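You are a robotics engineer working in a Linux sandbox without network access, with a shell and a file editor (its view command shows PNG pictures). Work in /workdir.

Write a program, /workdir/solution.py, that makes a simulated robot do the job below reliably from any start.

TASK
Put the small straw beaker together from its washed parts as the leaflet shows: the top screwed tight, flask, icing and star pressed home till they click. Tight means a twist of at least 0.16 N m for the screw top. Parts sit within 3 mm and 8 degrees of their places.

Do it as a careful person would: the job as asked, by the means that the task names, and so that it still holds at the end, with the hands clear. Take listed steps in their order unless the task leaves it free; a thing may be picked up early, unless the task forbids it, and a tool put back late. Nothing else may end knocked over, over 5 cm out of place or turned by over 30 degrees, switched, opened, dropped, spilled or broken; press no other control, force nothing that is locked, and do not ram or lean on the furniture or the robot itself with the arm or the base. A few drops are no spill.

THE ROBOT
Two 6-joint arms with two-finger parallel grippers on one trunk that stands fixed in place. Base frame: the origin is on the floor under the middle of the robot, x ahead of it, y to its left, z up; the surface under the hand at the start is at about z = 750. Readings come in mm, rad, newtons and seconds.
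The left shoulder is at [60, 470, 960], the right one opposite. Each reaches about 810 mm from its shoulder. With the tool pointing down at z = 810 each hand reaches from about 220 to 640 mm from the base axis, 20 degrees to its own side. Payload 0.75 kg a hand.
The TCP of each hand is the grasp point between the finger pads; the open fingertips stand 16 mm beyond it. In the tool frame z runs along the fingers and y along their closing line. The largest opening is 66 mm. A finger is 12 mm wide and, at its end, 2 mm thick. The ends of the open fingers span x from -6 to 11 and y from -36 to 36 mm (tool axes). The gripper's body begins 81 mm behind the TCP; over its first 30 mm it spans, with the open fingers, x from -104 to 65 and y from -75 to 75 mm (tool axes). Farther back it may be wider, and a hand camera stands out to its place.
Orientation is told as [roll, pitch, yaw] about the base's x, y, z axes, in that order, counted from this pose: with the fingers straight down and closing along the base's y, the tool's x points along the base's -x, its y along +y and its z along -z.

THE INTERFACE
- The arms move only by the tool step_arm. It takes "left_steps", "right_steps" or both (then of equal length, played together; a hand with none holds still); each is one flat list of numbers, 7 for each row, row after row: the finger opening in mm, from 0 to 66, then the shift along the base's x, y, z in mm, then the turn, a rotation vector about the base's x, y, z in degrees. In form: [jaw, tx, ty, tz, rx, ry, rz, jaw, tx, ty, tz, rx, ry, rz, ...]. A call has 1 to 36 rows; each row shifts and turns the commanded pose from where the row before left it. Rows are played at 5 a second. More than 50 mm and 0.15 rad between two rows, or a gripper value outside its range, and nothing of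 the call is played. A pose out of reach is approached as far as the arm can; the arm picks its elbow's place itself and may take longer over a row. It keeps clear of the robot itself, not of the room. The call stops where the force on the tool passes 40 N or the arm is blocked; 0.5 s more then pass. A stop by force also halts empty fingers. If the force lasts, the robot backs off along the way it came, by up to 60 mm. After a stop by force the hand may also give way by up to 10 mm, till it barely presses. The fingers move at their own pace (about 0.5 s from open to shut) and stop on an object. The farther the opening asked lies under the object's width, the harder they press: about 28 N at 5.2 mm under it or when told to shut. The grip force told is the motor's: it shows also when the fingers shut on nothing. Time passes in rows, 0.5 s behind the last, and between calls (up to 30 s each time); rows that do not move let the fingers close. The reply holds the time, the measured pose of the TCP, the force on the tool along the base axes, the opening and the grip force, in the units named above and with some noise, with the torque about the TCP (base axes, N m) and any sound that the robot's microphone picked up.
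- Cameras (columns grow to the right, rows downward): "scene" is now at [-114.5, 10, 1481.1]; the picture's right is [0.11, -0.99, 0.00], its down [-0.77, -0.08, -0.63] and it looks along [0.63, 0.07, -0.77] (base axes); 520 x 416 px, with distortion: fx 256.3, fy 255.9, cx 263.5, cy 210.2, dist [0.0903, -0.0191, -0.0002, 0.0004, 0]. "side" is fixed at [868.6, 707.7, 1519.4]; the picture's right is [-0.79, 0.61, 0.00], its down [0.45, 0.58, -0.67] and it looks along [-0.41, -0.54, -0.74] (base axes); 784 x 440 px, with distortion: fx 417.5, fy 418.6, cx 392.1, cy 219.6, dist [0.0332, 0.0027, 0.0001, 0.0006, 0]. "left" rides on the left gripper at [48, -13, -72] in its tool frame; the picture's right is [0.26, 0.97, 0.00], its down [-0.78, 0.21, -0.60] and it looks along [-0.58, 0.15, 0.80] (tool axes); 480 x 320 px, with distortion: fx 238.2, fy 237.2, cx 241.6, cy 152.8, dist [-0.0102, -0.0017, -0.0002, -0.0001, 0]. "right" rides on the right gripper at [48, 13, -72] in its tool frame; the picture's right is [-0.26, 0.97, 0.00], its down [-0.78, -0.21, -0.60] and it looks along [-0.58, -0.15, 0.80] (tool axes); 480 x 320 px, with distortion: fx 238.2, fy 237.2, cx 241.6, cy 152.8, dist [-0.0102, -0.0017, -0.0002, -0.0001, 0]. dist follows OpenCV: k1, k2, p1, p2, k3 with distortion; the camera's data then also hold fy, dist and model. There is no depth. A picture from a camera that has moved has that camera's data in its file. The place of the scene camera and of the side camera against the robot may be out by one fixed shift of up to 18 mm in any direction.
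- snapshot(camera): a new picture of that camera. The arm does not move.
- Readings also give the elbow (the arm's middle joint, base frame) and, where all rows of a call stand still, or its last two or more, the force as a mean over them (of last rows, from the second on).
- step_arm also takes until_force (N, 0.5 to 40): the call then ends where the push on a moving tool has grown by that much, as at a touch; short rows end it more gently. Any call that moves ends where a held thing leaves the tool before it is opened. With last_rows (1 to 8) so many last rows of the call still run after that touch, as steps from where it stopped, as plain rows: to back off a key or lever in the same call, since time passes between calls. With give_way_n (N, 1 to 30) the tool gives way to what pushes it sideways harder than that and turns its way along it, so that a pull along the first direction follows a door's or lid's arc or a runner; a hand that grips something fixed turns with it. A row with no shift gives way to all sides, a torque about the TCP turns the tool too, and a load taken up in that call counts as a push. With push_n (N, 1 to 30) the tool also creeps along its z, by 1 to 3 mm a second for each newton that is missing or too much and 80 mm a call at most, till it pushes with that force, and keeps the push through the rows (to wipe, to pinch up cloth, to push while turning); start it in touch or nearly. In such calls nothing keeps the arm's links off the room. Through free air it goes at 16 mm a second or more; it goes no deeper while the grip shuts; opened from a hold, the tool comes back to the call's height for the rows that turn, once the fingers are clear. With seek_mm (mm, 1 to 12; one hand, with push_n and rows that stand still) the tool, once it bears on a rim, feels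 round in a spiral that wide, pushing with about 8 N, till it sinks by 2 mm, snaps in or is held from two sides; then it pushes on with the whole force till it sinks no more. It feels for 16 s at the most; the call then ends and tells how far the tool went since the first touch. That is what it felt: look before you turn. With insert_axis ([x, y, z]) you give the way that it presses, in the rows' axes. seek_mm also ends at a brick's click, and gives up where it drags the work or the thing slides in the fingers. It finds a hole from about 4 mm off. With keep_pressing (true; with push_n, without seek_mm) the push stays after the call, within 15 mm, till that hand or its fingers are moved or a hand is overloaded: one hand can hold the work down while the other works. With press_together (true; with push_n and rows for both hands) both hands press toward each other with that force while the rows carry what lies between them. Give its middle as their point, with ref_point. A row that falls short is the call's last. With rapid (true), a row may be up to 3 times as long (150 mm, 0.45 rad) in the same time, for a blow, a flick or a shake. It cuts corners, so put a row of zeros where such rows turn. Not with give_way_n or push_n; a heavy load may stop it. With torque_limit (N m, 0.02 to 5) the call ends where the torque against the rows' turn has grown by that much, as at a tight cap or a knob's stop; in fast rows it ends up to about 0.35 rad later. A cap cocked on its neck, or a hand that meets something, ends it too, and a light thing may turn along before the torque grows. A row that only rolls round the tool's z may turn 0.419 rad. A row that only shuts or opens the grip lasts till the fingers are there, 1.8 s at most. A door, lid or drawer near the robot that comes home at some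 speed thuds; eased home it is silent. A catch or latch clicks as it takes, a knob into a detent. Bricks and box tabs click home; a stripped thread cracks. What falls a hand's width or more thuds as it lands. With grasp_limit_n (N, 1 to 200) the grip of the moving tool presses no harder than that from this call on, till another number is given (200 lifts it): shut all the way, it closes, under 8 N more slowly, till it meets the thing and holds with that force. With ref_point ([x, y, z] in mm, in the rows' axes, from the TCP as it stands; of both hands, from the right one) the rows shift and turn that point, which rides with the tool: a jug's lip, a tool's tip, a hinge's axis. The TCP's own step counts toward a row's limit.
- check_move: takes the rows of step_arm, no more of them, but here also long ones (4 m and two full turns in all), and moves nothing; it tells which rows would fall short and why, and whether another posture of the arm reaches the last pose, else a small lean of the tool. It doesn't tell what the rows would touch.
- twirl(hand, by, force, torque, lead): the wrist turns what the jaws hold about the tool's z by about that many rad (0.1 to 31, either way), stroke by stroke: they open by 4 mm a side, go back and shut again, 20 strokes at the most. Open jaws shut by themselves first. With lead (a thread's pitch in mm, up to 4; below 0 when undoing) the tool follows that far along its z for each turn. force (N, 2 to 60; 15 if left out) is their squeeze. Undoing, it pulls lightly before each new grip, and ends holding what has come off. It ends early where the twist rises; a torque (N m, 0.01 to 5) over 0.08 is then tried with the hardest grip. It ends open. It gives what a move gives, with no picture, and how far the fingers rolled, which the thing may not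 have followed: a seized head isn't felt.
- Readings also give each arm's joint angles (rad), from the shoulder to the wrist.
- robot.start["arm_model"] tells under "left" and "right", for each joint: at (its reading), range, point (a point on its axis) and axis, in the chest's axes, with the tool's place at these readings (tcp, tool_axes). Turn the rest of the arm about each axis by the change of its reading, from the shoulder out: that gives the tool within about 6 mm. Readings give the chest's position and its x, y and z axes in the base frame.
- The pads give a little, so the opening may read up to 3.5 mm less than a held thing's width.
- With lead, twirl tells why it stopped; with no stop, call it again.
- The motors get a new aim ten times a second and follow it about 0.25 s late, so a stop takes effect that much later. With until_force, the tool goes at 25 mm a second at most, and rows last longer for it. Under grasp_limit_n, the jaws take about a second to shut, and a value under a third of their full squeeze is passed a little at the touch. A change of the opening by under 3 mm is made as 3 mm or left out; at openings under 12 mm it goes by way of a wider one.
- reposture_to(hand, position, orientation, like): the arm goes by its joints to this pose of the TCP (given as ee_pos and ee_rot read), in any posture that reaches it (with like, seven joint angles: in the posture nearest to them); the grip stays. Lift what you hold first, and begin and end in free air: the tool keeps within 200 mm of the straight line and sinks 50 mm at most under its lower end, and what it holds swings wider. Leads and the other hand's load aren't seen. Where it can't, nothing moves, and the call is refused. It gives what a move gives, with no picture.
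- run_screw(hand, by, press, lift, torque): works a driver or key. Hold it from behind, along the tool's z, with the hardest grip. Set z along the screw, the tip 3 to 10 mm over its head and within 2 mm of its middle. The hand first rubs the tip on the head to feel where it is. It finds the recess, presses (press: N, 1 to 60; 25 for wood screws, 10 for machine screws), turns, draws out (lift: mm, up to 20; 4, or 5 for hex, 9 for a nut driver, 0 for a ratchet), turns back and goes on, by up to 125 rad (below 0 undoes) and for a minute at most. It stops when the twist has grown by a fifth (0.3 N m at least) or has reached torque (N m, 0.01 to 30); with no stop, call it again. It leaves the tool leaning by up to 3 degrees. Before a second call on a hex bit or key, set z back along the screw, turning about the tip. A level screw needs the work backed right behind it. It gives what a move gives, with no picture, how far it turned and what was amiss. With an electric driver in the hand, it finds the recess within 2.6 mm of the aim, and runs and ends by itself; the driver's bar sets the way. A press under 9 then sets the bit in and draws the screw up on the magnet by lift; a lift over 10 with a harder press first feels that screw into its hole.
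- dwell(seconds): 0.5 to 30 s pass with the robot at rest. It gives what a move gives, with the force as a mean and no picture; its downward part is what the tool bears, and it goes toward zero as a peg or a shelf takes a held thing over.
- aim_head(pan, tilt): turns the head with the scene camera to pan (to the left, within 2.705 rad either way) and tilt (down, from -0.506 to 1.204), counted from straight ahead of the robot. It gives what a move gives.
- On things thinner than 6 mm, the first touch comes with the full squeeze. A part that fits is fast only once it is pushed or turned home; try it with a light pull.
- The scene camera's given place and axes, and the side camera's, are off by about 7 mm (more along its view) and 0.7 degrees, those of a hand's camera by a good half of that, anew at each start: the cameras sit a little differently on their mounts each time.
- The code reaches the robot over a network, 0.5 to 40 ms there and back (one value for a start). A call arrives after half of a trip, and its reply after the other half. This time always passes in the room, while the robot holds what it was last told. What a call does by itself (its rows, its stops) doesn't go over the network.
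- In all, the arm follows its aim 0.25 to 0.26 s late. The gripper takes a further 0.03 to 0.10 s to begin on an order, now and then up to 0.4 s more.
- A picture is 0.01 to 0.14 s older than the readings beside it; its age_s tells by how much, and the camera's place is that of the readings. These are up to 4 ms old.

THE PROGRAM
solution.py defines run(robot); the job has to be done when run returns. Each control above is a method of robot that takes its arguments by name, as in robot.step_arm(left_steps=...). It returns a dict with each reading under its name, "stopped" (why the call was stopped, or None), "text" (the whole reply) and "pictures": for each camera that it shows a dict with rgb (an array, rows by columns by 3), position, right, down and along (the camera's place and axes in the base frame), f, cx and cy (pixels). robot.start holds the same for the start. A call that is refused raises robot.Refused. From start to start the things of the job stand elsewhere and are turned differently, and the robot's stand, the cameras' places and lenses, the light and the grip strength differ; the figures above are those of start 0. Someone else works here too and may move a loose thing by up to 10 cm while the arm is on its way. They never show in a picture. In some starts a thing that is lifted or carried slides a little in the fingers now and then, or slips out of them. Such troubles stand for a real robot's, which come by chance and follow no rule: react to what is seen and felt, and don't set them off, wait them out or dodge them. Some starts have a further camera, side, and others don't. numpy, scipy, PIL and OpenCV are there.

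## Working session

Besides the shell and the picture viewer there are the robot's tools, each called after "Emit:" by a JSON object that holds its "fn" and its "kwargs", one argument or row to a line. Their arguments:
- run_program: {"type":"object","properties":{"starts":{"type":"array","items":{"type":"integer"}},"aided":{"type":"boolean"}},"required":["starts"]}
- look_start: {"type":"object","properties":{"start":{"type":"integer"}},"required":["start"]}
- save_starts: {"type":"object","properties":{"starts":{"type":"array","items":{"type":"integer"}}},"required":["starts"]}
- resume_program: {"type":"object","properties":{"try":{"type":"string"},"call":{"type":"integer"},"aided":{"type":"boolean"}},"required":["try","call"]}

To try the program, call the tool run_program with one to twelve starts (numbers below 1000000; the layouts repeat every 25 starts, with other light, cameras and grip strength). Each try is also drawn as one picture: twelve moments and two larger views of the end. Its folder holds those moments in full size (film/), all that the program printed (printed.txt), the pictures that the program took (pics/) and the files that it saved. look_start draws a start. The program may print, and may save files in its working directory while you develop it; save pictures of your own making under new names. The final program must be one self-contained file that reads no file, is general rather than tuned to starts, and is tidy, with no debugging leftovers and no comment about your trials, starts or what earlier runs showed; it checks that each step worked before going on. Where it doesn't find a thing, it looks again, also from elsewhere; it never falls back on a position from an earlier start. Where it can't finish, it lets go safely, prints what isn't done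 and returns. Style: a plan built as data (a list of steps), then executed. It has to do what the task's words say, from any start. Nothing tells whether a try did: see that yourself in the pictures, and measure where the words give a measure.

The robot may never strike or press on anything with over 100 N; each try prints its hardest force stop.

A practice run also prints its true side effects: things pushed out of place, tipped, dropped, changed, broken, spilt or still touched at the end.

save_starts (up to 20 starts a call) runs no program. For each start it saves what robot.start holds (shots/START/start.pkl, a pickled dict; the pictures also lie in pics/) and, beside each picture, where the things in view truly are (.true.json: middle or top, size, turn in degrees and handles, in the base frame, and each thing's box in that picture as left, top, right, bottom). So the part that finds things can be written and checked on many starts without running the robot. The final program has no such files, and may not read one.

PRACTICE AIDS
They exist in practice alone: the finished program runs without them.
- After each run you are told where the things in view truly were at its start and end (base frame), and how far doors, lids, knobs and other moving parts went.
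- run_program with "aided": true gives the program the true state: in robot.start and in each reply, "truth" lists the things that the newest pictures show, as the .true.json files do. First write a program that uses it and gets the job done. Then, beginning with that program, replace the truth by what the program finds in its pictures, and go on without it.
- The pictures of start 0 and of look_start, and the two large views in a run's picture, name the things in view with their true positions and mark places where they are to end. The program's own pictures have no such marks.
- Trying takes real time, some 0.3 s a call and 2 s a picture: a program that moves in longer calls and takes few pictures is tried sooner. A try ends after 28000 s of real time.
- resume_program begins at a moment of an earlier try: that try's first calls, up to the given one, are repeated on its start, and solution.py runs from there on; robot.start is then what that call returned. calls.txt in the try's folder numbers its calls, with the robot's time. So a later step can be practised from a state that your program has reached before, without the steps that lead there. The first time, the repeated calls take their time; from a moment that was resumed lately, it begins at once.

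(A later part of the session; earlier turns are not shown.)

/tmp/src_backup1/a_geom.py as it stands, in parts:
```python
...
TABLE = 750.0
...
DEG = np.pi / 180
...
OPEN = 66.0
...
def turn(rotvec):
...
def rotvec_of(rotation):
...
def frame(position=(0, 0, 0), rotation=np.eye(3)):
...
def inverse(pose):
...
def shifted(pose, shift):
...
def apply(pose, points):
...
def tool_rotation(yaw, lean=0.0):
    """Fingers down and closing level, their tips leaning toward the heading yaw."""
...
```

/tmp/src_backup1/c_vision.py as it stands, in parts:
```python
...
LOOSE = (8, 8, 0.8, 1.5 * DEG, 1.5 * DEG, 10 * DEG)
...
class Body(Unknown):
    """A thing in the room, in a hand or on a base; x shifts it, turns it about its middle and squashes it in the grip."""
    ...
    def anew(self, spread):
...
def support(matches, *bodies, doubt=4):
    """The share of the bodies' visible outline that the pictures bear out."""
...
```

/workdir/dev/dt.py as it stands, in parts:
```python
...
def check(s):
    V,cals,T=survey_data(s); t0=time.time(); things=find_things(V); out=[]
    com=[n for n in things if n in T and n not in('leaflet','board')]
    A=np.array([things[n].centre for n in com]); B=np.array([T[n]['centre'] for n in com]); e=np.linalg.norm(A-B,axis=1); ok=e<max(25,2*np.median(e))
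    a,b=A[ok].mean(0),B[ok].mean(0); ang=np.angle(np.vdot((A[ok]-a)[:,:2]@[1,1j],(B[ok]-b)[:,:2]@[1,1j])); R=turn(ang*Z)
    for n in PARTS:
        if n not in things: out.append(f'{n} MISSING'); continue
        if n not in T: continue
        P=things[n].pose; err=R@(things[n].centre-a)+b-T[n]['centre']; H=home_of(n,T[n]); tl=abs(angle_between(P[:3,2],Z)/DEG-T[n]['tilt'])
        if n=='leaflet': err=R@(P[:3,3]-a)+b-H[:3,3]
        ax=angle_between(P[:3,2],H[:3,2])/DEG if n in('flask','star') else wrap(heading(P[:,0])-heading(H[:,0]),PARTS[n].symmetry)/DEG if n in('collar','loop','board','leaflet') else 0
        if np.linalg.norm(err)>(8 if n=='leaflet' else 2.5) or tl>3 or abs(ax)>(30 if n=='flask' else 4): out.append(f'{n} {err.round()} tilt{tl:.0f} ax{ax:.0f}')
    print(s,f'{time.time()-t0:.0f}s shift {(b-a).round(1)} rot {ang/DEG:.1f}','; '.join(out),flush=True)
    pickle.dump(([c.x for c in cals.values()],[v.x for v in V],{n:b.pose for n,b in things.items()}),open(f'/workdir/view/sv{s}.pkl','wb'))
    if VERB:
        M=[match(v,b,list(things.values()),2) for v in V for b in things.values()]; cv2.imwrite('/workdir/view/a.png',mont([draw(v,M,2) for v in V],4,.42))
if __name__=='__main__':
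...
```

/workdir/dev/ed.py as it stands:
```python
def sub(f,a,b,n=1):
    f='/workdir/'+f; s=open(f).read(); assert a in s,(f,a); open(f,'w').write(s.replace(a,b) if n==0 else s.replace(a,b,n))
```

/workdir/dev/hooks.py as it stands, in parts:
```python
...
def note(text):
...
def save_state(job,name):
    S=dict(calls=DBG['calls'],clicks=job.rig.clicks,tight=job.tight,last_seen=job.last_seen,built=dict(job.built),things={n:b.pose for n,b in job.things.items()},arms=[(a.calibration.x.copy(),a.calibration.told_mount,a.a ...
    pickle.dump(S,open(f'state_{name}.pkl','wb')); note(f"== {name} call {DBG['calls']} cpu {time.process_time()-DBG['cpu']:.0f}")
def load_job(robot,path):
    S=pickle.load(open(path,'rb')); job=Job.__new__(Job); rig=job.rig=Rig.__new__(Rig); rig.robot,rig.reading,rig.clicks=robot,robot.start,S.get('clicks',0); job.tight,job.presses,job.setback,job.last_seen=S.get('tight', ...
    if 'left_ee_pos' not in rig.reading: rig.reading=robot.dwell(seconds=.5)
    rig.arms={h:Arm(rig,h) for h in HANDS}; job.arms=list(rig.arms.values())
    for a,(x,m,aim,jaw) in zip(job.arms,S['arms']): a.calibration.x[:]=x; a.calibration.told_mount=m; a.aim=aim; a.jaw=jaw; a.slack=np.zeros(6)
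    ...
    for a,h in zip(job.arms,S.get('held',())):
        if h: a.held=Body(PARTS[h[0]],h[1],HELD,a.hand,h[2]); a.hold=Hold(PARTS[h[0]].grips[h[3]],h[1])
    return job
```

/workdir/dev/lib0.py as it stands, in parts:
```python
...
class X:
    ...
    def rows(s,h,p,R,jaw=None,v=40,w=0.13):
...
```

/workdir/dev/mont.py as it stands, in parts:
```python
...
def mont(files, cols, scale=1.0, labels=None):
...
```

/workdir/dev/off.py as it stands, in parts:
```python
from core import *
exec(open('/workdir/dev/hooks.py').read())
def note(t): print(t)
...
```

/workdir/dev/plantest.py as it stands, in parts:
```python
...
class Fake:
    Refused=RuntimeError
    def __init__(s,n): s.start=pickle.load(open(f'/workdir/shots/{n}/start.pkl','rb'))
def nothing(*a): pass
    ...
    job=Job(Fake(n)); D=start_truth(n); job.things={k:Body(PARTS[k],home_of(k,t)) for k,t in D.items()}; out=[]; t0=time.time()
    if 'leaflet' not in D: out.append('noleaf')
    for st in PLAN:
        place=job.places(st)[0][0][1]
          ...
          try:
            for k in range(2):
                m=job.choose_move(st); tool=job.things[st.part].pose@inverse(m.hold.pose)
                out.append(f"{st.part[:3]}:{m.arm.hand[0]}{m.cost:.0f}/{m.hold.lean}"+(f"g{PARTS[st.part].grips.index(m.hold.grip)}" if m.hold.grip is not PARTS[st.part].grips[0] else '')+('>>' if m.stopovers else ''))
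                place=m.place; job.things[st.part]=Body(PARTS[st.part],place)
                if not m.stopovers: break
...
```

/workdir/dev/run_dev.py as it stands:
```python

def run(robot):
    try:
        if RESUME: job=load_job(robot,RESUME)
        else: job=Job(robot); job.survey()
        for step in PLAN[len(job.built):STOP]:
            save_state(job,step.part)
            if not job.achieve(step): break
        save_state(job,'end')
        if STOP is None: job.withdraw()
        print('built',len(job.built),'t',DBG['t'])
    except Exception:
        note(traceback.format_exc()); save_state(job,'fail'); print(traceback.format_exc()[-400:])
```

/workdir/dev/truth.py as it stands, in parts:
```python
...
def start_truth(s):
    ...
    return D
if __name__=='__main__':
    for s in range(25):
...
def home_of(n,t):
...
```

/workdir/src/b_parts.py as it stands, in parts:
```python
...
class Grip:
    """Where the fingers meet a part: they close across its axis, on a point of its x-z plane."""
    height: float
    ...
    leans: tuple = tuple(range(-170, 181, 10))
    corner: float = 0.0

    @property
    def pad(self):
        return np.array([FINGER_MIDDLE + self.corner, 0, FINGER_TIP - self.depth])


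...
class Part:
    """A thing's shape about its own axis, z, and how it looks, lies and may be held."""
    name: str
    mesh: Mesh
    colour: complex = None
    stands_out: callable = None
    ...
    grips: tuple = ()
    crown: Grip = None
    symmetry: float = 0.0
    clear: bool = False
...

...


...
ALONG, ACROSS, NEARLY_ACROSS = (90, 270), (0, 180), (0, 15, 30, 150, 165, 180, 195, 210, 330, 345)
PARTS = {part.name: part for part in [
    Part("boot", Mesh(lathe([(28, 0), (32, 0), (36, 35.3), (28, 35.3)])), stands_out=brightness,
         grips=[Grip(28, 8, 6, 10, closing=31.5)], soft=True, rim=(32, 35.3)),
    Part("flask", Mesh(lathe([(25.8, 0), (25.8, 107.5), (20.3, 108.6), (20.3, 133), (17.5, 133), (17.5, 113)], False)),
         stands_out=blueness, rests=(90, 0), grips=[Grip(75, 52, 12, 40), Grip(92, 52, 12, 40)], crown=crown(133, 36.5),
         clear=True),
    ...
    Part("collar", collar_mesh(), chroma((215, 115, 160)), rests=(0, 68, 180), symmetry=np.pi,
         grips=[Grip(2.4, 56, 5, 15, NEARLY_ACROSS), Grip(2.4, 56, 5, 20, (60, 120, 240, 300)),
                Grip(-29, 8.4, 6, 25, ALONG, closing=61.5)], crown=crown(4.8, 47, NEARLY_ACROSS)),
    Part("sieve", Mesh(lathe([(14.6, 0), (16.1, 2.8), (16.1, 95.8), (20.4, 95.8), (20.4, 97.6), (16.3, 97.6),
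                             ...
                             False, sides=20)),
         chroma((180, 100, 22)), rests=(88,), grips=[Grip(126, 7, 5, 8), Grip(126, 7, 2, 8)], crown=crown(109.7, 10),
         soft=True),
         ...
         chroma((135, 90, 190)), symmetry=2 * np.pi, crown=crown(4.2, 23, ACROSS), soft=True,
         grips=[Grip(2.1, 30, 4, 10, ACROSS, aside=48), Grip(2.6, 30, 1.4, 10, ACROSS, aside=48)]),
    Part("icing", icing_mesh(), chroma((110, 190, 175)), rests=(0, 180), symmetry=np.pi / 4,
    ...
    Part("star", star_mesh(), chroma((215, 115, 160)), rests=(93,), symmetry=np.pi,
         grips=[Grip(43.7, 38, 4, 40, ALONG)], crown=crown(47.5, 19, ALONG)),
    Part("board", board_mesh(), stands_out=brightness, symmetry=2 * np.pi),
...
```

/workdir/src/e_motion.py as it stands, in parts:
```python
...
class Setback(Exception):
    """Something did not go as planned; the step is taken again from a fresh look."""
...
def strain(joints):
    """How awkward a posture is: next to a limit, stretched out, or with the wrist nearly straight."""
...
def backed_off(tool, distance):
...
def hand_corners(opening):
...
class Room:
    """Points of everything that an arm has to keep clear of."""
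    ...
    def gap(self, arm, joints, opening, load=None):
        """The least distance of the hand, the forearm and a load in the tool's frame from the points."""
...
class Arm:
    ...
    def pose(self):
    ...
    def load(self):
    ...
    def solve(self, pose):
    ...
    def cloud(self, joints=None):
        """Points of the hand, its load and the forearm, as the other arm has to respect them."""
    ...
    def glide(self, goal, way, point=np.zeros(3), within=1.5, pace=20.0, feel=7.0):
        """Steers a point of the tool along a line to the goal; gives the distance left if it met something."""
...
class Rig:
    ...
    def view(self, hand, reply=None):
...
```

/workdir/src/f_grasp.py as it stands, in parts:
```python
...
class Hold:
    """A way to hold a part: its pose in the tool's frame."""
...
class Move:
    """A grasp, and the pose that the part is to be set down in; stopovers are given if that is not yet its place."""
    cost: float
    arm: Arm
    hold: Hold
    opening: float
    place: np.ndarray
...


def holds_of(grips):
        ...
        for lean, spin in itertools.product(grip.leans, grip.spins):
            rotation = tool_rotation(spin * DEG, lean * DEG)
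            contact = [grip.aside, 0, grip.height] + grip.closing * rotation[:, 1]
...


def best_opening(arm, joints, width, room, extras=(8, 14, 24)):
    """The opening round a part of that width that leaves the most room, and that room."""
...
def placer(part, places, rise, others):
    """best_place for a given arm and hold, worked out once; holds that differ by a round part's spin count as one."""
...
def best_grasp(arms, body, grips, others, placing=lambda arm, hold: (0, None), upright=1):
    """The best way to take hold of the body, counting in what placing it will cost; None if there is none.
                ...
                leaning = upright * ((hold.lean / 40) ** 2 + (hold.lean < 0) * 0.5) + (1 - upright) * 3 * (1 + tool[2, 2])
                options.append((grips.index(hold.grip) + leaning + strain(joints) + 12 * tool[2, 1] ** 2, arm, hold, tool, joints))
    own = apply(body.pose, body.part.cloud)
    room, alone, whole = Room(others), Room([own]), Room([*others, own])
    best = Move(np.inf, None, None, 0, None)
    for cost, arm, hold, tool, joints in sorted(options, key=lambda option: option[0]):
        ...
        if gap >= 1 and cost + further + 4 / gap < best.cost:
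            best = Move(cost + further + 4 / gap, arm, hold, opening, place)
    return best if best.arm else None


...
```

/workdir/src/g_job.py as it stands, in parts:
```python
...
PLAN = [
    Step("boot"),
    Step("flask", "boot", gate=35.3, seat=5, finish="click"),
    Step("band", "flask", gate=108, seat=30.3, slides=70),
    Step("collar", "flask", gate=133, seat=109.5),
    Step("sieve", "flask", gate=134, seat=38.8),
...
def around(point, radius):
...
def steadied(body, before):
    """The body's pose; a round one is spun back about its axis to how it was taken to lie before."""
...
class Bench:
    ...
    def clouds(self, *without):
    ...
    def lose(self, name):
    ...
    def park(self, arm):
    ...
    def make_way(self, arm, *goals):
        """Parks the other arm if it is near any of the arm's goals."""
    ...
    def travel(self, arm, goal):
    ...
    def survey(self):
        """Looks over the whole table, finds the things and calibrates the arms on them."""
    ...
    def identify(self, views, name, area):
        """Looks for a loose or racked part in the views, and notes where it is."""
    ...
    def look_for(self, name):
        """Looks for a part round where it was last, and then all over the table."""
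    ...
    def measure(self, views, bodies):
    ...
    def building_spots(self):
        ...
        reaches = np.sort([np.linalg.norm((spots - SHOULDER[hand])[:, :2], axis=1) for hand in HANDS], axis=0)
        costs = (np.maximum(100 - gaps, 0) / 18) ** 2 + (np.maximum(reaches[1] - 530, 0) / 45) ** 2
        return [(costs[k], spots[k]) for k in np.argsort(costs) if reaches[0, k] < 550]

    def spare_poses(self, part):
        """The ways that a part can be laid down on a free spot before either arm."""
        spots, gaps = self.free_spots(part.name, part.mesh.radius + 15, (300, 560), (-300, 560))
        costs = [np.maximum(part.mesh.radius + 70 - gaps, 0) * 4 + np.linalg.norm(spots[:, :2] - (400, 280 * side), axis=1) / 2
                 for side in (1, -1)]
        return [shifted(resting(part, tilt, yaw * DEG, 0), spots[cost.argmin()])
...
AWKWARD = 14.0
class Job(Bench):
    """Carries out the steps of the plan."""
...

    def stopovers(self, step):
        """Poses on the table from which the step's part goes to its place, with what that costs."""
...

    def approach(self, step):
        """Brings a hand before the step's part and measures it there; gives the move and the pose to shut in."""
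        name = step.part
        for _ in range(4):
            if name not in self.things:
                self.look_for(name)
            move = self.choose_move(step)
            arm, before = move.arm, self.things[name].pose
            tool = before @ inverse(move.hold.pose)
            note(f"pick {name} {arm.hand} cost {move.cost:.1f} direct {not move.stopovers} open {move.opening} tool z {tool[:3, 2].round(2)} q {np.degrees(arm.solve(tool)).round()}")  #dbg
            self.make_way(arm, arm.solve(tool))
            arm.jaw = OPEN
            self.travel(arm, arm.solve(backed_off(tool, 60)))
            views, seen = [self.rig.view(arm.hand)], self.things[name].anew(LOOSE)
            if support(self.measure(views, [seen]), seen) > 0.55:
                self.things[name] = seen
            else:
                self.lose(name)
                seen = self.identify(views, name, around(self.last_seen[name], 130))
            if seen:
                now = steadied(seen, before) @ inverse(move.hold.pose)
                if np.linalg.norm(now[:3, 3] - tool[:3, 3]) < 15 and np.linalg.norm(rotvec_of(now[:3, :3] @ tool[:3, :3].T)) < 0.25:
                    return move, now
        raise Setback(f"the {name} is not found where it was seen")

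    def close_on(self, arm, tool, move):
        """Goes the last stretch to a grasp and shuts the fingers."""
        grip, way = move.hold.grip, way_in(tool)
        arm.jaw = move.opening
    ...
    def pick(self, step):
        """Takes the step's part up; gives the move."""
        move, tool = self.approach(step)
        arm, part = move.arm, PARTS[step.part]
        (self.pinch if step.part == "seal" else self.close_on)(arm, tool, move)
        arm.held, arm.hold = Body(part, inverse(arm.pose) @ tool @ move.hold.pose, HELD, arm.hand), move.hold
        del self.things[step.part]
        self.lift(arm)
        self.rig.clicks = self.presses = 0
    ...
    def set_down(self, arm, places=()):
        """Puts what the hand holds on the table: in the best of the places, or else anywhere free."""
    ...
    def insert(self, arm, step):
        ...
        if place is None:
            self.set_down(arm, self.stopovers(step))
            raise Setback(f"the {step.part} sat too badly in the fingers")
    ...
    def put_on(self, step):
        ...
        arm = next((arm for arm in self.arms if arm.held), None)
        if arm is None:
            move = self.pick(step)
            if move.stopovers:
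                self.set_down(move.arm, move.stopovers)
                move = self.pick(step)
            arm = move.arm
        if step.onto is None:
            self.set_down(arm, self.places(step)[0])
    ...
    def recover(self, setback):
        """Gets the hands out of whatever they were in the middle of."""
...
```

```bash
cd /workdir; cat > dev/e1.py <<'EOF'
from ed import sub
sub('src/b_parts.py','grips=[Grip(43.7, 38, 4, 40, ALONG)]','grips=[Grip(43.7, 38, 3, 40, ALONG), Grip(43.7, 38, 1, 40, ALONG), Grip(43.7, 38, -0.5, 40, ALONG)]')
sub('src/g_job.py','for side in (1, -1)]','for side in (1, 0, -1)]')
sub('src/g_job.py','on a free spot before either arm.','on a free spot to the left, in the middle or to the right.')
sub('src/g_job.py','np.maximum(reaches[1] - 530, 0) / 45','np.maximum(reaches[1] - 530, 0) / 28')
EOF
cd dev; python e1.py; cd ..; cat > dev/t1.py <<'EOF'
from truth import *
import sys,core,collections
class Fake:
    Refused=RuntimeError
    def __init__(s,n): s.start=pickle.load(open(f'/workdir/shots/{n}/start.pkl','rb'))
def nothing(*a): pass
core.log_view=core.calibrate_mount=core.note=nothing
name=sys.argv[1]
for n in map(int,sys.argv[2:]):
    job=Job(Fake(n)); D=start_truth(n); job.things={k:Body(PARTS[k],home_of(k,t)) for k,t in D.items()}; body=job.things[name]
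    print(n,D[name]); own=apply(body.pose,body.part.cloud); print(' lowest',own[:,2].min()); others=job.clouds(name); room,alone,whole=Room(others),Room([own]),Room([*others,own]); rows=[]
    for hold in holds_of(body.part.grips):
        tool=body.pose@inverse(hold.pose)
        if tool[2,2]<.05 and abs(tool[2,1])<.55:
            for arm in job.arms:
                q=arm.solve(tool)
                if strain(q)<np.inf:
                    op,g=best_opening(arm,q,hold.grip.width,whole); sb=strain(arm.solve(backed_off(tool,60)))
                    ab=min(whole.gap(arm,arm.solve(backed_off(tool,d)),op) for d in (12,30,60)) if sb<np.inf else -9
                    rows.append((min(g,ab,alone.gap(arm,q,hold.grip.width+5)+1),f"  g{body.part.grips.index(hold.grip)} {arm.hand} lean {hold.lean} spin {hold.spin} strain {strain(q):.1f} back {sb:.1f} alone {alone.gap(arm,q,hold.grip.width+5):.1f} gap {g:.1f} room {room.gap(arm,q,hold.grip.width):.1f} above {ab:.1f}"))
    for r in sorted(rows)[::-1][:5]: print(r[1])
EOF
python dev/t1.py collar 3 10 18; python dev/t1.py star 2 5 7 13
```

```text
3 {'name': 'handle collar', 'centre': [658.0, -155.0, 765.0], 'size': [134.0, 56.0, 67.0], 'yaw': 42.0, 'tilt': 68, 'foot_top_z': [726.0, 805.0], 'box': [355, 159, 389, 179]}
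 lowest 748.8886988551434
  g1 right lean -80 spin 120 strain 1.4 back 0.5 alone -7.1 gap -7.2 room -6.0 above -6.0
  g1 right lean 90 spin 300 strain 1.1 back 0.5 alone -7.3 gap -7.2 room -6.0 above -6.0
  g1 right lean -90 spin 120 strain 1.1 back 0.5 alone -7.3 gap -7.2 room -6.0 above -6.0
  g1 right lean 110 spin 300 strain 2.0 back 0.8 alone -7.3 gap -7.2 room -6.0 above -6.0
  g1 right lean -110 spin 120 strain 2.1 back 0.6 alone -7.3 gap -7.2 room -6.0 above -6.0
10 {'name': 'handle collar', 'centre': [690.0, -218.0, 782.0], 'size': [134.0, 56.0, 67.0], 'yaw': 113.0, 'tilt': 0, 'foot_top_z': [749.0, 815.0], 'box': [483, 264, 524, 294]}
 lowest 750.5154597935597
  g2 right lean -40 spin 90 strain 1.7 back 1.3 alone -0.6 gap -6.0 room -6.0 above -6.0
  g2 right lean -30 spin 90 strain 4.5 back 3.4 alone -3.4 gap -6.0 room -6.0 above -6.0
  g1 right lean 60 spin 240 strain 1.1 back 0.8 alone -3.1 gap -6.0 room -6.0 above -6.0
  g1 right lean 50 spin 300 strain 0.8 back 0.5 alone -1.1 gap -6.0 room -6.0 above -6.0
  g1 right lean 50 spin 240 strain 0.8 back 0.5 alone -1.0 gap -6.0 room -6.0 above -6.0
18 {'name': 'handle collar', 'centre': [692.0, -208.0, 782.0], 'size': [134.0, 56.0, 67.0], 'yaw': 17.0, 'tilt': 0, 'foot_top_z': [749.0, 815.0], 'box': [372, 140, 417, 168]}
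 lowest 750.5154597935597
  g0 right lean 90 spin 345 strain 3.9 back 2.5 alone -3.9 gap -6.0 room -6.0 above -6.0
  g0 right lean 80 spin 345 strain 2.1 back 1.7 alone 2.5 gap -6.0 room -6.0 above -6.0
  g0 right lean 80 spin 30 strain 2.1 back 1.5 alone -1.4 gap -6.0 room -6.0 above -5.6
  g0 right lean 80 spin 15 strain 3.7 back 4.8 alone 2.5 gap -6.0 room -6.0 above -6.0
  g0 right lean 70 spin 345 strain 1.6 back 1.3 alone 2.5 gap -6.0 room -6.0 above -6.0
2 {'name': 'small star cap', 'centre': [521.0, 25.0, 765.0], 'size': [40.0, 15.0, 58.0], 'yaw': 61.0, 'tilt': 93, 'foot_top_z': [756.0, 774.0], 'box': [451, 201, 469, 219]}
 lowest 757.622800795263
  g1 left lean 120 spin 270 strain 0.8 back 0.4 alone 2.5 gap 3.8 room 4.1 above 12.1
  g2 left lean 130 spin 270 strain 0.7 back 0.4 alone 2.5 gap 4.2 room 4.4 above 14.5
  g2 left lean 120 spin 270 strain 0.8 back 0.4 alone 2.5 gap 5.0 room 5.1 above 12.9
  g2 left lean -130 spin 90 strain 0.9 back 0.7 alone 2.5 gap 4.1 room 4.2 above 14.0
  g1 left lean -120 spin 90 strain 1.2 back 0.8 alone 2.5 gap 3.7 room 4.0 above 13.5
5 {'name': 'small star cap', 'centre': [613.0, -119.0, 765.0], 'size': [40.0, 15.0, 58.0], 'yaw': -89.0, 'tilt': 93, 'foot_top_z': [756.0, 774.0], 'box': [419, 290, 446, 313]}
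 lowest 757.622800795263
  g2 right lean -40 spin 90 strain 1.0 back 0.7 alone 2.5 gap -6.2 room -6.0 above -6.0
  g1 right lean -40 spin 90 strain 1.0 back 0.7 alone 2.5 gap -6.8 room -6.0 above -6.0
  g0 right lean -40 spin 90 strain 1.0 back 0.7 alone 2.5 gap -7.6 room -6.0 above -6.0
  g2 right lean 50 spin 270 strain 0.8 back 0.5 alone 2.5 gap -7.6 room -5.5 above -4.5
  g1 right lean 50 spin 270 strain 0.8 back 0.5 alone 2.5 gap -8.1 room -5.9 above -5.1
7 {'name': 'small star cap', 'centre': [513.0, -109.0, 765.0], 'size': [40.0, 15.0, 58.0], 'yaw': 79.0, 'tilt': 93, 'foot_top_z': [756.0, 774.0], 'box': [379, 300, 406, 316]}
 lowest 757.622800795263
  g1 right lean 140 spin 270 strain 0.7 back 0.5 alone 2.5 gap -3.7 room -4.7 above -2.3
  g2 right lean -140 spin 90 strain 0.6 back 0.4 alone -3.0 gap -3.7 room -3.0 above -1.2
  g2 right lean 140 spin 270 strain 0.7 back 0.5 alone 2.5 gap -3.7 room -4.1 above -2.3
  g1 right lean -140 spin 90 strain 0.6 back 0.5 alone -4.1 gap -4.1 room -4.1 above -1.4
  g0 right lean 140 spin 270 strain 0.7 back 0.5 alone 2.5 gap -4.2 room -5.5 above -2.8
13 {'name': 'small star cap', 'centre': [680.0, -208.0, 757.0], 'size': [40.0, 15.0, 58.0], 'yaw': 92.0, 'tilt': 93, 'foot_top_z': [748.0, 766.0], 'box': [292, 111, 316, 123]}
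 lowest 749.622800795263
  g2 right lean 130 spin 270 strain 1.7 back 0.5 alone 2.5 gap 3.2 room 3.2 above 14.1
  g2 right lean 140 spin 270 strain 1.3 back 0.7 alone 2.5 gap 2.5 room 2.5 above 6.5
  g1 right lean 130 spin 270 strain 1.9 back 0.5 alone 2.0 gap 2.0 room 2.0 above 12.9
  g1 right lean 140 spin 270 strain 1.4 back 0.7 alone 1.4 gap 1.4 room 1.4 above 6.6
  g2 right lean -130 spin 90 strain 1.7 back 0.7 alone 2.5 gap 0.9 room 0.9 above 1.9
```

```bash
cd /workdir; cat > dev/top.py <<'EOF'
from truth import *
from mont import mont
import sys
def topview(things,s=1.0,x0=250,x1=850,y0=-450,y1=150):
    im=np.full((int((x1-x0)*s),int((y1-y0)*s),3),60,np.uint8); pts=[]
    for n,b in things.items():
        P=apply(b.pose,b.part.mesh.cloud(1.2) if n not in('leaflet',) else b.part.cloud); c=dict(collar=(200,120,255),star=(255,0,255),straw=(0,140,255),seal=(255,100,0),loop=(200,60,140),board=(200,200,200)).get(n,(0,200,0))
        pts.append(np.c_[P,np.outer(.55+.45*np.clip((P[:,2]-750)/60,0,1),c)])
    P=np.vstack(pts); P=P[np.argsort(P[:,2])]; r=((x1-P[:,0])*s).astype(int); c=((y1-P[:,1])*s).astype(int); ok=(r>=0)&(r<im.shape[0])&(c>=0)&(c<im.shape[1]); im[r[ok],c[ok]]=P[ok,3:]
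    for R in (500,600,700): cv2.circle(im,(int((y1+470)*s),int((x1-60)*s)),int(R*s),(0,255,255),1); cv2.circle(im,(int((y1-470)*s),int((x1-60)*s)),int(R*s),(255,255,0),1)
    return im
if __name__=='__main__':
    ims=[]
    for n in map(int,sys.argv[1:]):
        D=start_truth(n); im=topview({k:Body(PARTS[k],home_of(k,t)) for k,t in D.items()},.8); cv2.putText(im,str(n),(40,30),0,1,(255,255,255),2); ims.append(im)
    cv2.imwrite('/workdir/view/a.png',mont(ims,4,1))
EOF
rm -f view/a.png; python dev/top.py 3 10 18 5 7 2 23 6
```

```text
(no output)
```

View /workdir/view/a.png

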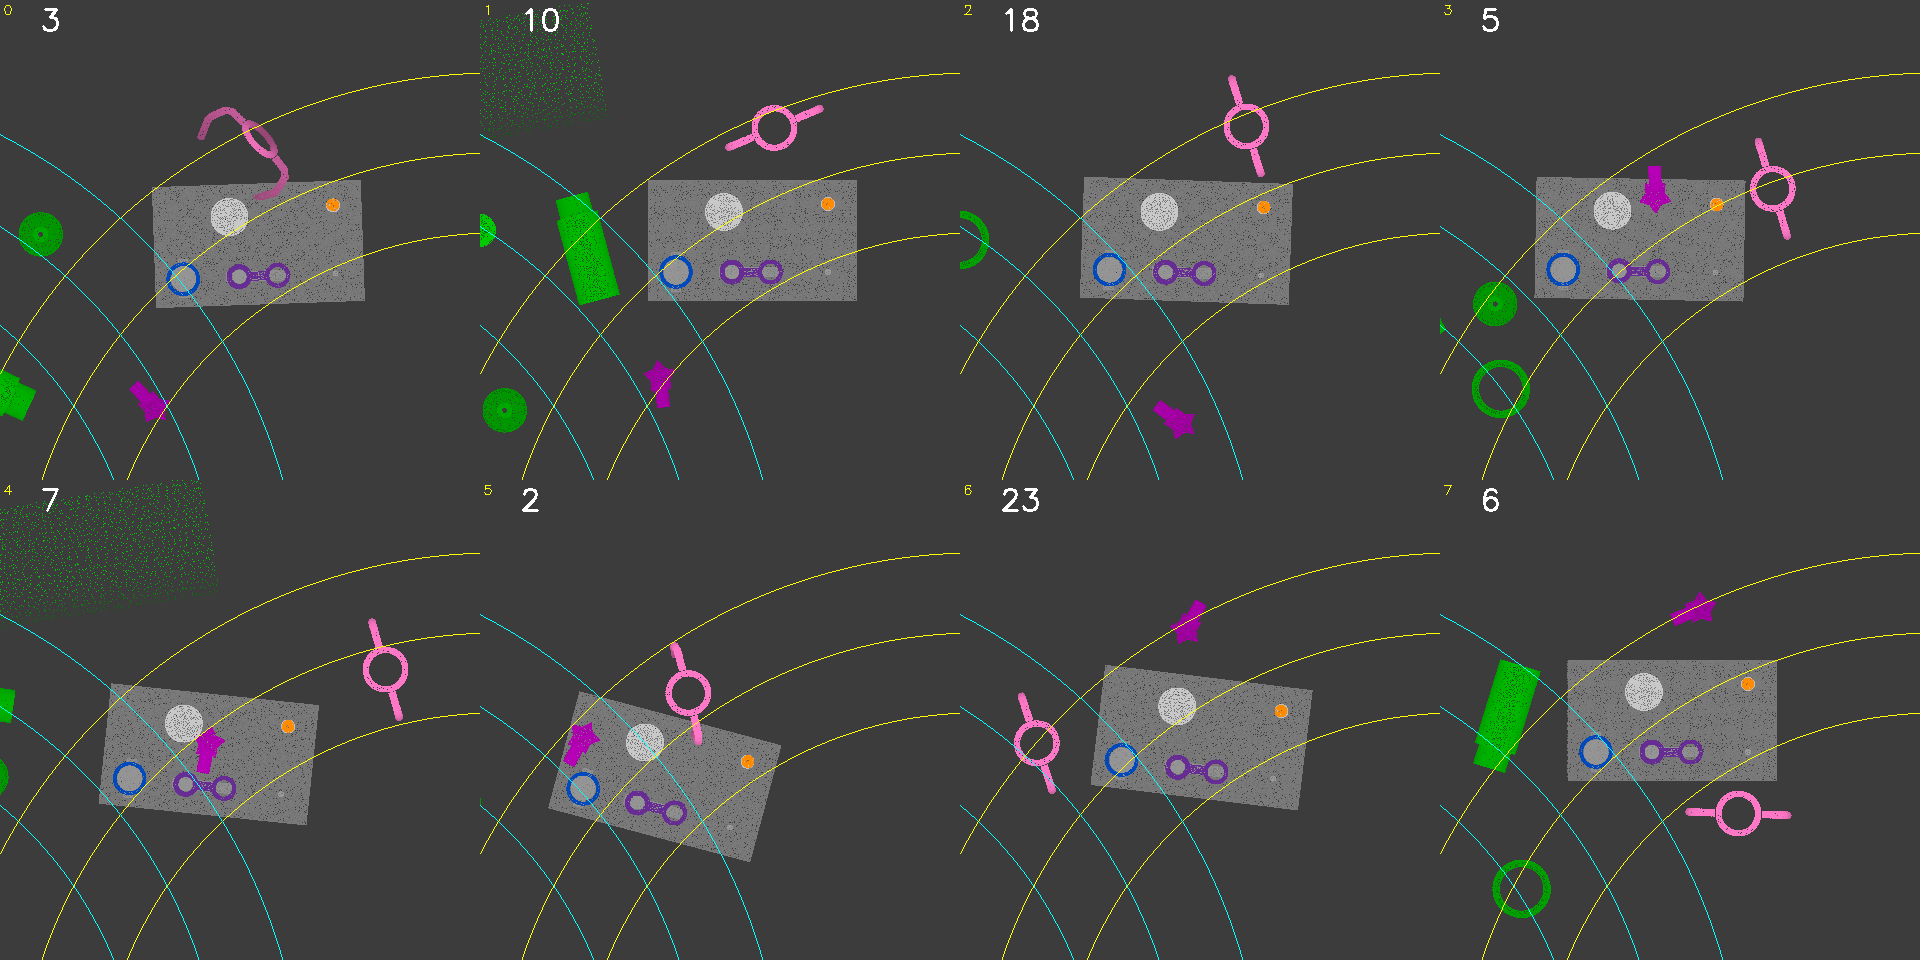

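```bash
cd /workdir; cat > dev/e1.py <<'EOF'
from ed import sub
sub('src/b_parts.py','''    """Where the fingers meet a part: they close across its axis, on a point of its x-z plane."""''','''    """Where the fingers meet a part: at a height and aside along its x, with their tips depth beyond.

    They close across its axis, from any of the spins round it and leans from it (in degrees), unless canted about its y.
    closing moves the point along the closing line, to take a wall; corner moves it across the fingertip.
    """''')
sub('src/b_parts.py','''    corner: float = 0.0
''','''    corner: float = 0.0
    cant: float = 0.0
    cost: float = 0.0
''')
sub('src/b_parts.py','''    crown: Grip = None
''','''    shifting: tuple = ()
    crown: Grip = None
''')
sub('src/b_parts.py','''"""A thing's shape about its own axis, z, and how it looks, lies and may be held."""''','''"""A thing's shape about its own axis, z, and how it looks, lies and may be held.

    grips are good for fitting it, shifting ones only for moving it about on the table.
    """''')
sub('src/b_parts.py','Grip(92, 52, 12, 40)]','Grip(92, 52, 12, 40, cost=1)]')
sub('src/b_parts.py','''Grip(2.4, 56, 5, 20, (60, 120, 240, 300)),
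                Grip(-29, 8.4, 6, 25, ALONG, closing=61.5)], crown=crown(4.8, 47, NEARLY_ACROSS)),''','''Grip(2.4, 56, 5, 20, (45, 60, 120, 135, 225, 240, 300, 315), cost=1)],
         shifting=[Grip(height, 8.4, 6, 25, spins, side * aside, cost=2) for side in (-1, 1)
                   for height, aside, spins in ((-29, 61.6, range(0, 360, 30)), (0.2, 42, ACROSS))],
         crown=crown(4.8, 47, NEARLY_ACROSS)),''')
sub('src/b_parts.py','Grip(126, 7, 2, 8)]','Grip(126, 7, 2, 8, cost=1), Grip(126, 7, 0, 8, cost=3)]')
sub('src/b_parts.py','Grip(2.6, 30, 1.4, 10, ACROSS, aside=48)]','Grip(2.6, 30, 1.4, 10, ACROSS, aside=48, cost=2)]')
sub('src/b_parts.py','''grips=[Grip(43.7, 38, 3, 40, ALONG), Grip(43.7, 38, 1, 40, ALONG), Grip(43.7, 38, -0.5, 40, ALONG)], crown=crown(47.5, 19, ALONG)),''',
'''grips=[Grip(38, 40, depth, 40, ALONG, cost=(3 - depth) / 2) for depth in (3, 1.5, 0)], crown=crown(55.6, 19, ALONG),
         shifting=[Grip(height, width, depth, 20, ALONG, cant=cant, cost=2.5 - depth / 2) for depth in (3, 0.5)
                   for height, width, cant in ((38, 40, -40), (38, 40, -20), (38, 40, 20), (38, 40, 40), (29, 58, 90), (11, 15, 0))]),''')
sub('src/f_grasp.py','rotation = tool_rotation(spin * DEG, lean * DEG)','rotation = turn(grip.cant * DEG * Y) @ tool_rotation(spin * DEG, lean * DEG)')
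sub('src/f_grasp.py','grips.index(hold.grip) + leaning','hold.grip.cost + leaning')
s=open('/workdir/src/g_job.py').read()
a=s.index('    def stopovers'); b=s.index('    def approach')
s=s[:a]+'''    def stopovers(self, name, places=None, rise=0):
        """Poses on the table from which a part can be taken again, to one of the places if given, with what that costs."""
        part, others = PARTS[name], self.clouds(name)
        placing = placer(part, places, rise, others) if places else lambda arm, hold: (0, None)
        moves = [(best_grasp(self.arms, Body(part, pose), part.grips, others, placing), pose) for pose in self.spare_poses(part)]
        return [(move.cost, pose) for move, pose in moves if move]

    def shift(self, name, stopovers, *without):
        """The best grasp that takes a part to one of the stopovers, or None."""
        body, others = self.things[name], self.clouds(name, *without)
        grips = [*body.part.grips, *body.part.shifting]
        move = best_grasp(self.arms, body, grips, others, placer(body.part, stopovers, 30, others), upright=0)
        return move and replace(move, stopovers=stopovers)

    def choose_move(self, step):
        """The grasp for the step's part: straight to its place or, failing a good one, to a better lie on the table.

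        If there is neither, the grasp that takes a part out of its way.
        """
        body, others = self.things[step.part], self.clouds(step.part)
        places, rise = self.places(step)
        move = best_grasp(self.arms, body, body.part.grips, others, placer(body.part, places, rise, others))
        if move and move.cost < AWKWARD:
            return move
        stopovers = self.stopovers(step.part, places, rise)
        detour = self.shift(step.part, stopovers)
        if detour or move:
            return detour if move is None or detour and detour.cost < move.cost - 2 else move
        later = [later.part for later in PLAN[PLAN.index(step) + 1:] if later.part in self.things]
        for name in sorted(later, key=lambda name: np.linalg.norm(self.things[name].centre - body.centre))[:3]:
            if self.shift(step.part, stopovers, name):
                away = [(cost, pose) for cost, pose in self.stopovers(name) if np.linalg.norm(pose[:3, 3] - body.centre) > 220]
                move = self.shift(name, away)
                if move:
                    return move
        raise Setback(f"no hand can take the {step.part} to its place")

'''+s[b:]
a=s.index('    def approach'); b=s.index('    def close_on')
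s=s[:a]+'''    def approach(self, step):
        """Brings a hand before the part to be taken next and measures it there; gives the move and the pose to shut in."""
        for _ in range(4):
            if step.part not in self.things:
                self.look_for(step.part)
            move = self.choose_move(step)
            arm, name = move.arm, move.part.name
            before = self.things[name].pose
            tool = before @ inverse(move.hold.pose)
            note(f"pick {name} {arm.hand} cost {move.cost:.1f} direct {not move.stopovers} lean {move.hold.lean} open {move.opening} tool z {tool[:3, 2].round(2)} q {np.degrees(arm.solve(tool)).round()}")  #dbg
            self.make_way(arm, arm.solve(tool))
            arm.jaw = OPEN
            self.travel(arm, arm.solve(backed_off(tool, 60)))
            views, seen = [self.rig.view(arm.hand)], self.things[name].anew(LOOSE)
            if support(self.measure(views, [seen]), seen) > 0.55:
                self.things[name] = seen
            else:
                self.lose(name)
                seen = self.identify(views, name, around(self.last_seen[name], 130))
            if seen:
                now = steadied(seen, before) @ inverse(move.hold.pose)
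                if np.linalg.norm(now[:3, 3] - tool[:3, 3]) < 15 and np.linalg.norm(rotvec_of(now[:3, :3] @ tool[:3, :3].T)) < 0.25:
                    return move, now
            else:
                self.look_for(name)
        raise Setback(f"the {step.part} is not found where it was seen")

'''+s[b:]
open('/workdir/src/g_job.py','w').write(s)
sub('src/g_job.py','''        """Takes the step's part up; gives the move."""''','''        """Takes up the step's part, or one that is in its way; gives the move."""''')
sub('src/g_job.py','''        arm, part = move.arm, PARTS[step.part]
        (self.pinch if step.part == "seal" else''','''        arm, part = move.arm, move.part
        (self.pinch if part.name == "seal" else''')
sub('src/g_job.py','''        del self.things[step.part]
        self.lift''','''        del self.things[part.name]
        self.lift''')
sub('src/g_job.py','self.set_down(arm, self.stopovers(step))','self.set_down(arm, self.stopovers(step.part, places, rise))')
sub('src/g_job.py','''        if arm is None:
            move = self.pick(step)
            if move.stopovers:
                self.set_down(move.arm, move.stopovers)
                move = self.pick(step)
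            arm = move.arm
''','''        if arm and arm.held.part.name != step.part:
            self.set_down(arm)
        for _ in range(4):
            if not (arm and arm.held):
                move = self.pick(step)
                arm = move.arm
                if move.stopovers:
                    self.set_down(arm, move.stopovers)
        if arm.held is None:
            raise Setback(f"the {step.part} still lies badly")
''')
sub('src/f_grasp.py','''    cost: float
    arm: Arm
''','''    cost: float
    part: Part
    arm: Arm
''')
sub('src/f_grasp.py','Move(np.inf, None, None, 0, None)','Move(np.inf, body.part, None, None, 0, None)')
sub('src/f_grasp.py','Move(cost + further + 4 / gap, arm,','Move(cost + further + 4 / gap, body.part, arm,')
sub('dev/plantest.py','''for k in range(2):
                m=job.choose_move(st); tool=job.things[st.part].pose@inverse(m.hold.pose)
                out.append(f"{st.part[:3]}:{m.arm.hand[0]}{m.cost:.0f}/{m.hold.lean}"+(f"g{PARTS[st.part].grips.index(m.hold.grip)}" if m.hold.grip is not PARTS[st.part].grips[0] else '')+('>>' if m.stopovers else ''))
                place=m.place; job.things[st.part]=Body(PARTS[st.part],place)''','''for k in range(4):
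                m=job.choose_move(st); G=[*m.part.grips,*m.part.shifting]
                out.append(f"{m.part.name[:3]}:{m.arm.hand[0]}{m.cost:.0f}/{m.hold.lean}"+(f"g{G.index(m.hold.grip)}" if m.hold.grip is not G[0] else '')+('>>' if m.stopovers else ''))
                place=m.place; job.things[m.part.name]=Body(m.part,place)''')
sub('dev/plantest.py',"    if 'leaflet' not in D: out.append('noleaf')\n","")
sub('dev/hooks.py',"a.held.part.grips.index(a.hold.grip) if a.hold.grip in a.held.part.grips else 0","[*a.held.part.grips,*a.held.part.shifting].index(a.hold.grip)")
sub('dev/hooks.py',"Hold(PARTS[h[0]].grips[h[3]],h[1])","Hold([*PARTS[h[0]].grips,*PARTS[h[0]].shifting][h[3]],h[1])")
EOF
cd dev; python e1.py; cd ..; cat > dev/pt.sh <<'EOF'
#!/bin/bash
cd /workdir; a=(); b=(); i=0; for s in "$@"; do if ((i%2)); then b+=($s); else a+=($s); fi; i=$((i+1)); done
python dev/plantest.py ${a[@]} > /tmp/a.txt 2>&1 & python dev/plantest.py ${b[@]} > /tmp/b.txt 2>&1; wait; cat /tmp/a.txt /tmp/b.txt | sort -s -n -k1,1
EOF
chmod +x dev/pt.sh; dev/pt.sh 3 10 18 5 7 2 23 6
```

```text
2 [300.  -0.] boo:l1/0 fla:l7/-130>> fla:l3/50 ban:l1/0 col:r2/20 sie:l1/10 sea:l2/30 top:l1/10 str:r1/20 loo:r1/10 ici:l2/0 sta:l9/120g1>> sta:l6/60g1 107s
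3 [300.  40.] boo:l4/0 fla:l4/-50 ban:l1/0 collar:NONE sie:l1/10 sea:r2/30 top:l2/20 str:r1/20 loo:r1/10 ici:l2/0 sta:r7/-50g2 47s
5 [300.   0.] boo:l1/0 fla:l3/50 ban:l1/0 col:r1/10 sie:l1/10 sea:r2/30 top:l1/10 str:r1/20 loo:r1/10 ici:l2/0 sta:r13/-60g12>> sta:r6/60g1 33s
6 [300.   0.] boo:l1/0 fla:l3/50 ban:l1/10 col:r1/0 sie:l1/20 sea:r2/30 top:l1/10 str:r1/20 loo:r1/10 ici:l2/0 star:NONE 28s
7 [300.   0.] boo:l1/10 fla:l7/80 ban:l1/0 col:r1/10 sie:l1/10 sea:r2/30 top:l1/10 str:r1/20 loo:r1/10 ici:l2/0 sta:r8/-100g8>> sta:r6/60g1 37s
10 [300.  10.] boo:l1/0 fla:r6/-130>> fla:r3/50 ban:l1/0 str:r7/-60>> col:r5/30g1 sie:l1/20 sea:r2/30 top:l1/10 str:r5/50g1 loo:r1/10 ici:l2/0 sta:r8/70g1 132s
18 [300.   0.] boo:l1/10 fla:l4/60 ban:l1/10 col:r8/60g2>> col:r1/0 sie:l1/10 sea:r2/30 top:l1/0 str:r1/20 loo:r1/10 ici:l4/10 sta:r7/-80 47s
23 [300.   0.] boo:l1/0 fla:l6/80 ban:l1/0 col:l2/20 sie:l1/10 sea:r2/30 top:l1/10 str:r1/20 loo:r1/10 ici:l3/0 star:NONE 30s
```

```bash
cd /workdir; sed -i 's/for hold in holds_of(body.part.grips):/G=[*body.part.grips,*body.part.shifting]\n    for hold in holds_of(G):/; s/body.part.grips.index/G.index/; s/others=job.clouds(name)/others=job.clouds(name,"straw")/' dev/t1.py; python dev/t1.py collar 3; python dev/t1.py star 6 23
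```

```text
3 {'name': 'handle collar', 'centre': [658.0, -155.0, 765.0], 'size': [134.0, 56.0, 67.0], 'yaw': 42.0, 'tilt': 68, 'foot_top_z': [726.0, 805.0], 'box': [355, 159, 389, 179]}
 lowest 748.8886988551434
  g2 right lean 60 spin 300 strain 0.6 back 0.3 alone 0.6 gap -1.6 room -0.8 above 0.5
  g2 right lean -60 spin 120 strain 0.8 back 0.6 alone 0.6 gap -1.6 room -1.5 above 1.2
  g2 right lean 50 spin 300 strain 1.2 back 0.5 alone 0.1 gap -1.6 room -0.6 above 0.5
  g2 right lean -50 spin 120 strain 1.3 back 0.8 alone 0.6 gap -1.6 room -0.6 above 0.5
  g2 right lean -80 spin 120 strain 0.7 back 0.5 alone 0.6 gap -2.2 room -1.3 above 4.8
6 {'name': 'small star cap', 'centre': [686.0, -168.0, 757.0], 'size': [40.0, 15.0, 58.0], 'yaw': 22.0, 'tilt': 93, 'foot_top_z': [748.0, 766.0], 'box': [532, 277, 557, 297]}
 lowest 749.622800795263
  g7 right lean 130 spin 270 strain 1.5 back 0.6 alone -0.6 gap -6.0 room -6.0 above -6.0
  g13 right lean 130 spin 270 strain 1.4 back 0.6 alone 1.3 gap -6.0 room -6.0 above -6.0
23 {'name': 'small star cap', 'centre': [671.0, -137.0, 757.0], 'size': [40.0, 15.0, 58.0], 'yaw': -119.0, 'tilt': 93, 'foot_top_z': [748.0, 766.0], 'box': [567, 307, 604, 329]}
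 lowest 749.622800795263
  g7 right lean -40 spin 90 strain 3.2 back 0.8 alone -1.0 gap -6.0 room -6.0 above -4.9
  g13 right lean -40 spin 90 strain 2.8 back 0.7 alone 0.6 gap -6.0 room -6.0 above -4.9
  g6 right lean -50 spin 90 strain 1.7 back 0.6 alone -0.3 gap -7.0 room -8.8 above -9.5
  g12 right lean -50 spin 90 strain 1.5 back 0.6 alone 1.6 gap -7.4 room -9.9 above -9.9
  g13 right lean -30 spin 90 strain 3.5 back 1.0 alone -13.0 gap -13.0 room -13.0 above -6.0
```

```bash
cd /workdir; cat > dev/x_hull.py <<'EOF'

def run(robot):
    job=Job(robot); job.survey(); save_state(job,'boot'); arm=job.arms[0]; job.park(job.arms[1]); rows=[]
    for roll,lean in ((0,0),(0,40),(0,50),(0,60),(0,75),(0,90),(30,70),(45,55),(60,70),(90,45),(90,60),(90,80),(120,60),(135,50),(160,40),(160,60),(-160,50),(-135,50),(-90,60),(-45,55),(-30,70)):
        try:
            R=tool_rotation(15*DEG,lean*DEG)@turn(roll*DEG*Z); arm.jaw=48; n=-R[2]
            model=(hand_corners(48)@n).max(); tool=frame((560,630,TABLE+model),R)
            job.travel(arm,arm.solve(shifted(tool,30*Z))); arm.glide(shifted(tool,10*Z),-Z,within=3)
            left=arm.glide(shifted(tool,-40*Z),-Z,within=4,pace=3,feel=3)
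            P=arm.pose; n=-P[2,:3]; rows.append((roll,lean,n,P[2,3]-TABLE)); 
            print(roll,lean,n.round(2),f'height {P[2,3]-TABLE:.1f} model {(hand_corners(48)@n).max():.1f} left {left:.0f}')
            arm.glide(shifted(tool,25*Z),Z,within=6,feel=20)
        except Setback as e: print(roll,lean,e); job.recover(e)
    pickle.dump(rows,open('hull.pkl','wb'))
EOF
python dev/build.py None - dev/x_hull.py
```

```text
2199 lines
```

Emit:
{"fn": "run_program", "kwargs": {
  "starts": [110],
  "aided": true
}}

```text
start 110: the program ran to its end; ended at 109 s after 79 calls; force stops 0; side effects: none; picture: runs/037_start110/film.png
truly, at the start (base frame, mm): striped boot middle [438.0, 216.0, 767.0], turned 163.0 degrees; grip band middle [387.0, 412.0, 766.0], turned 65.0 degrees; handle collar middle [690.0, -218.0, 782.0], turned 113.0 degrees; fruit sieve middle [562.0, 151.0, 801.0], turned -145.0 degrees; seal ring middle [510.0, -95.0, 774.0], turned -90.0 degrees; straw middle [595.0, -285.0, 828.0], turned -90.0 degrees; carrying loop middle [510.0, -189.0, 774.0], turned -90.0 degrees; small flask middle [540.0, 18.0, 776.0], turned 15.0 degrees; screw top middle [337.0, 119.0, 770.0], turned -162.0 degrees; icing dome middle [569.0, 407.0, 759.0], turned -169.0 degrees; small star cap middle [370.0, -76.0, 757.0], turned 97.0 degrees; drying board middle [550.0, -190.0, 791.0], turned -90.0 degrees
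truly, at the end (base frame, mm): striped boot middle [438.0, 216.0, 767.0], turned 163.0 degrees; grip band middle [387.0, 412.0, 766.0], turned 65.0 degrees; handle collar middle [690.0, -218.0, 782.0], turned 113.0 degrees; fruit sieve middle [562.0, 151.0, 801.0], turned -145.0 degrees; seal ring middle [510.0, -95.0, 774.0], turned -90.0 degrees; straw middle [595.0, -285.0, 828.0], turned -90.0 degrees; carrying loop middle [510.0, -189.0, 774.0], turned -90.0 degrees; small flask middle [540.0, 18.0, 776.0], turned 15.0 degrees; screw top middle [337.0, 119.0, 770.0], turned -162.0 degrees; icing dome middle [569.0, 407.0, 759.0], turned -169.0 degrees; small star cap middle [370.0, -76.0, 757.0], turned 97.0 degrees
0 0 [-0. -0.  1.] height 22.3 model 17.9 left 44
0 40 the left arm cannot reach there
0 50 the left arm cannot reach there
0 60 the left arm cannot reach there
0 75 the left arm cannot reach there
0 90 the left arm cannot reach there
30 70 the left arm cannot reach there
45 55 the left arm cannot reach there
60 70 the left arm cannot reach there
90 45 the left arm cannot reach there
90 60 the left arm cannot reach there
90 80 the left arm cannot reach there
120 60 the left arm cannot reach there
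135 50 the left arm cannot reach there
160 40 the left arm cannot reach there
160 60 the left arm cannot reach there
-160 50 the left arm cannot reach there
-135 50 the left arm cannot reach there
-90 60 the left arm cannot reach there
-45 55 the left arm cannot reach there
-30 70 the left arm cannot reach there
```

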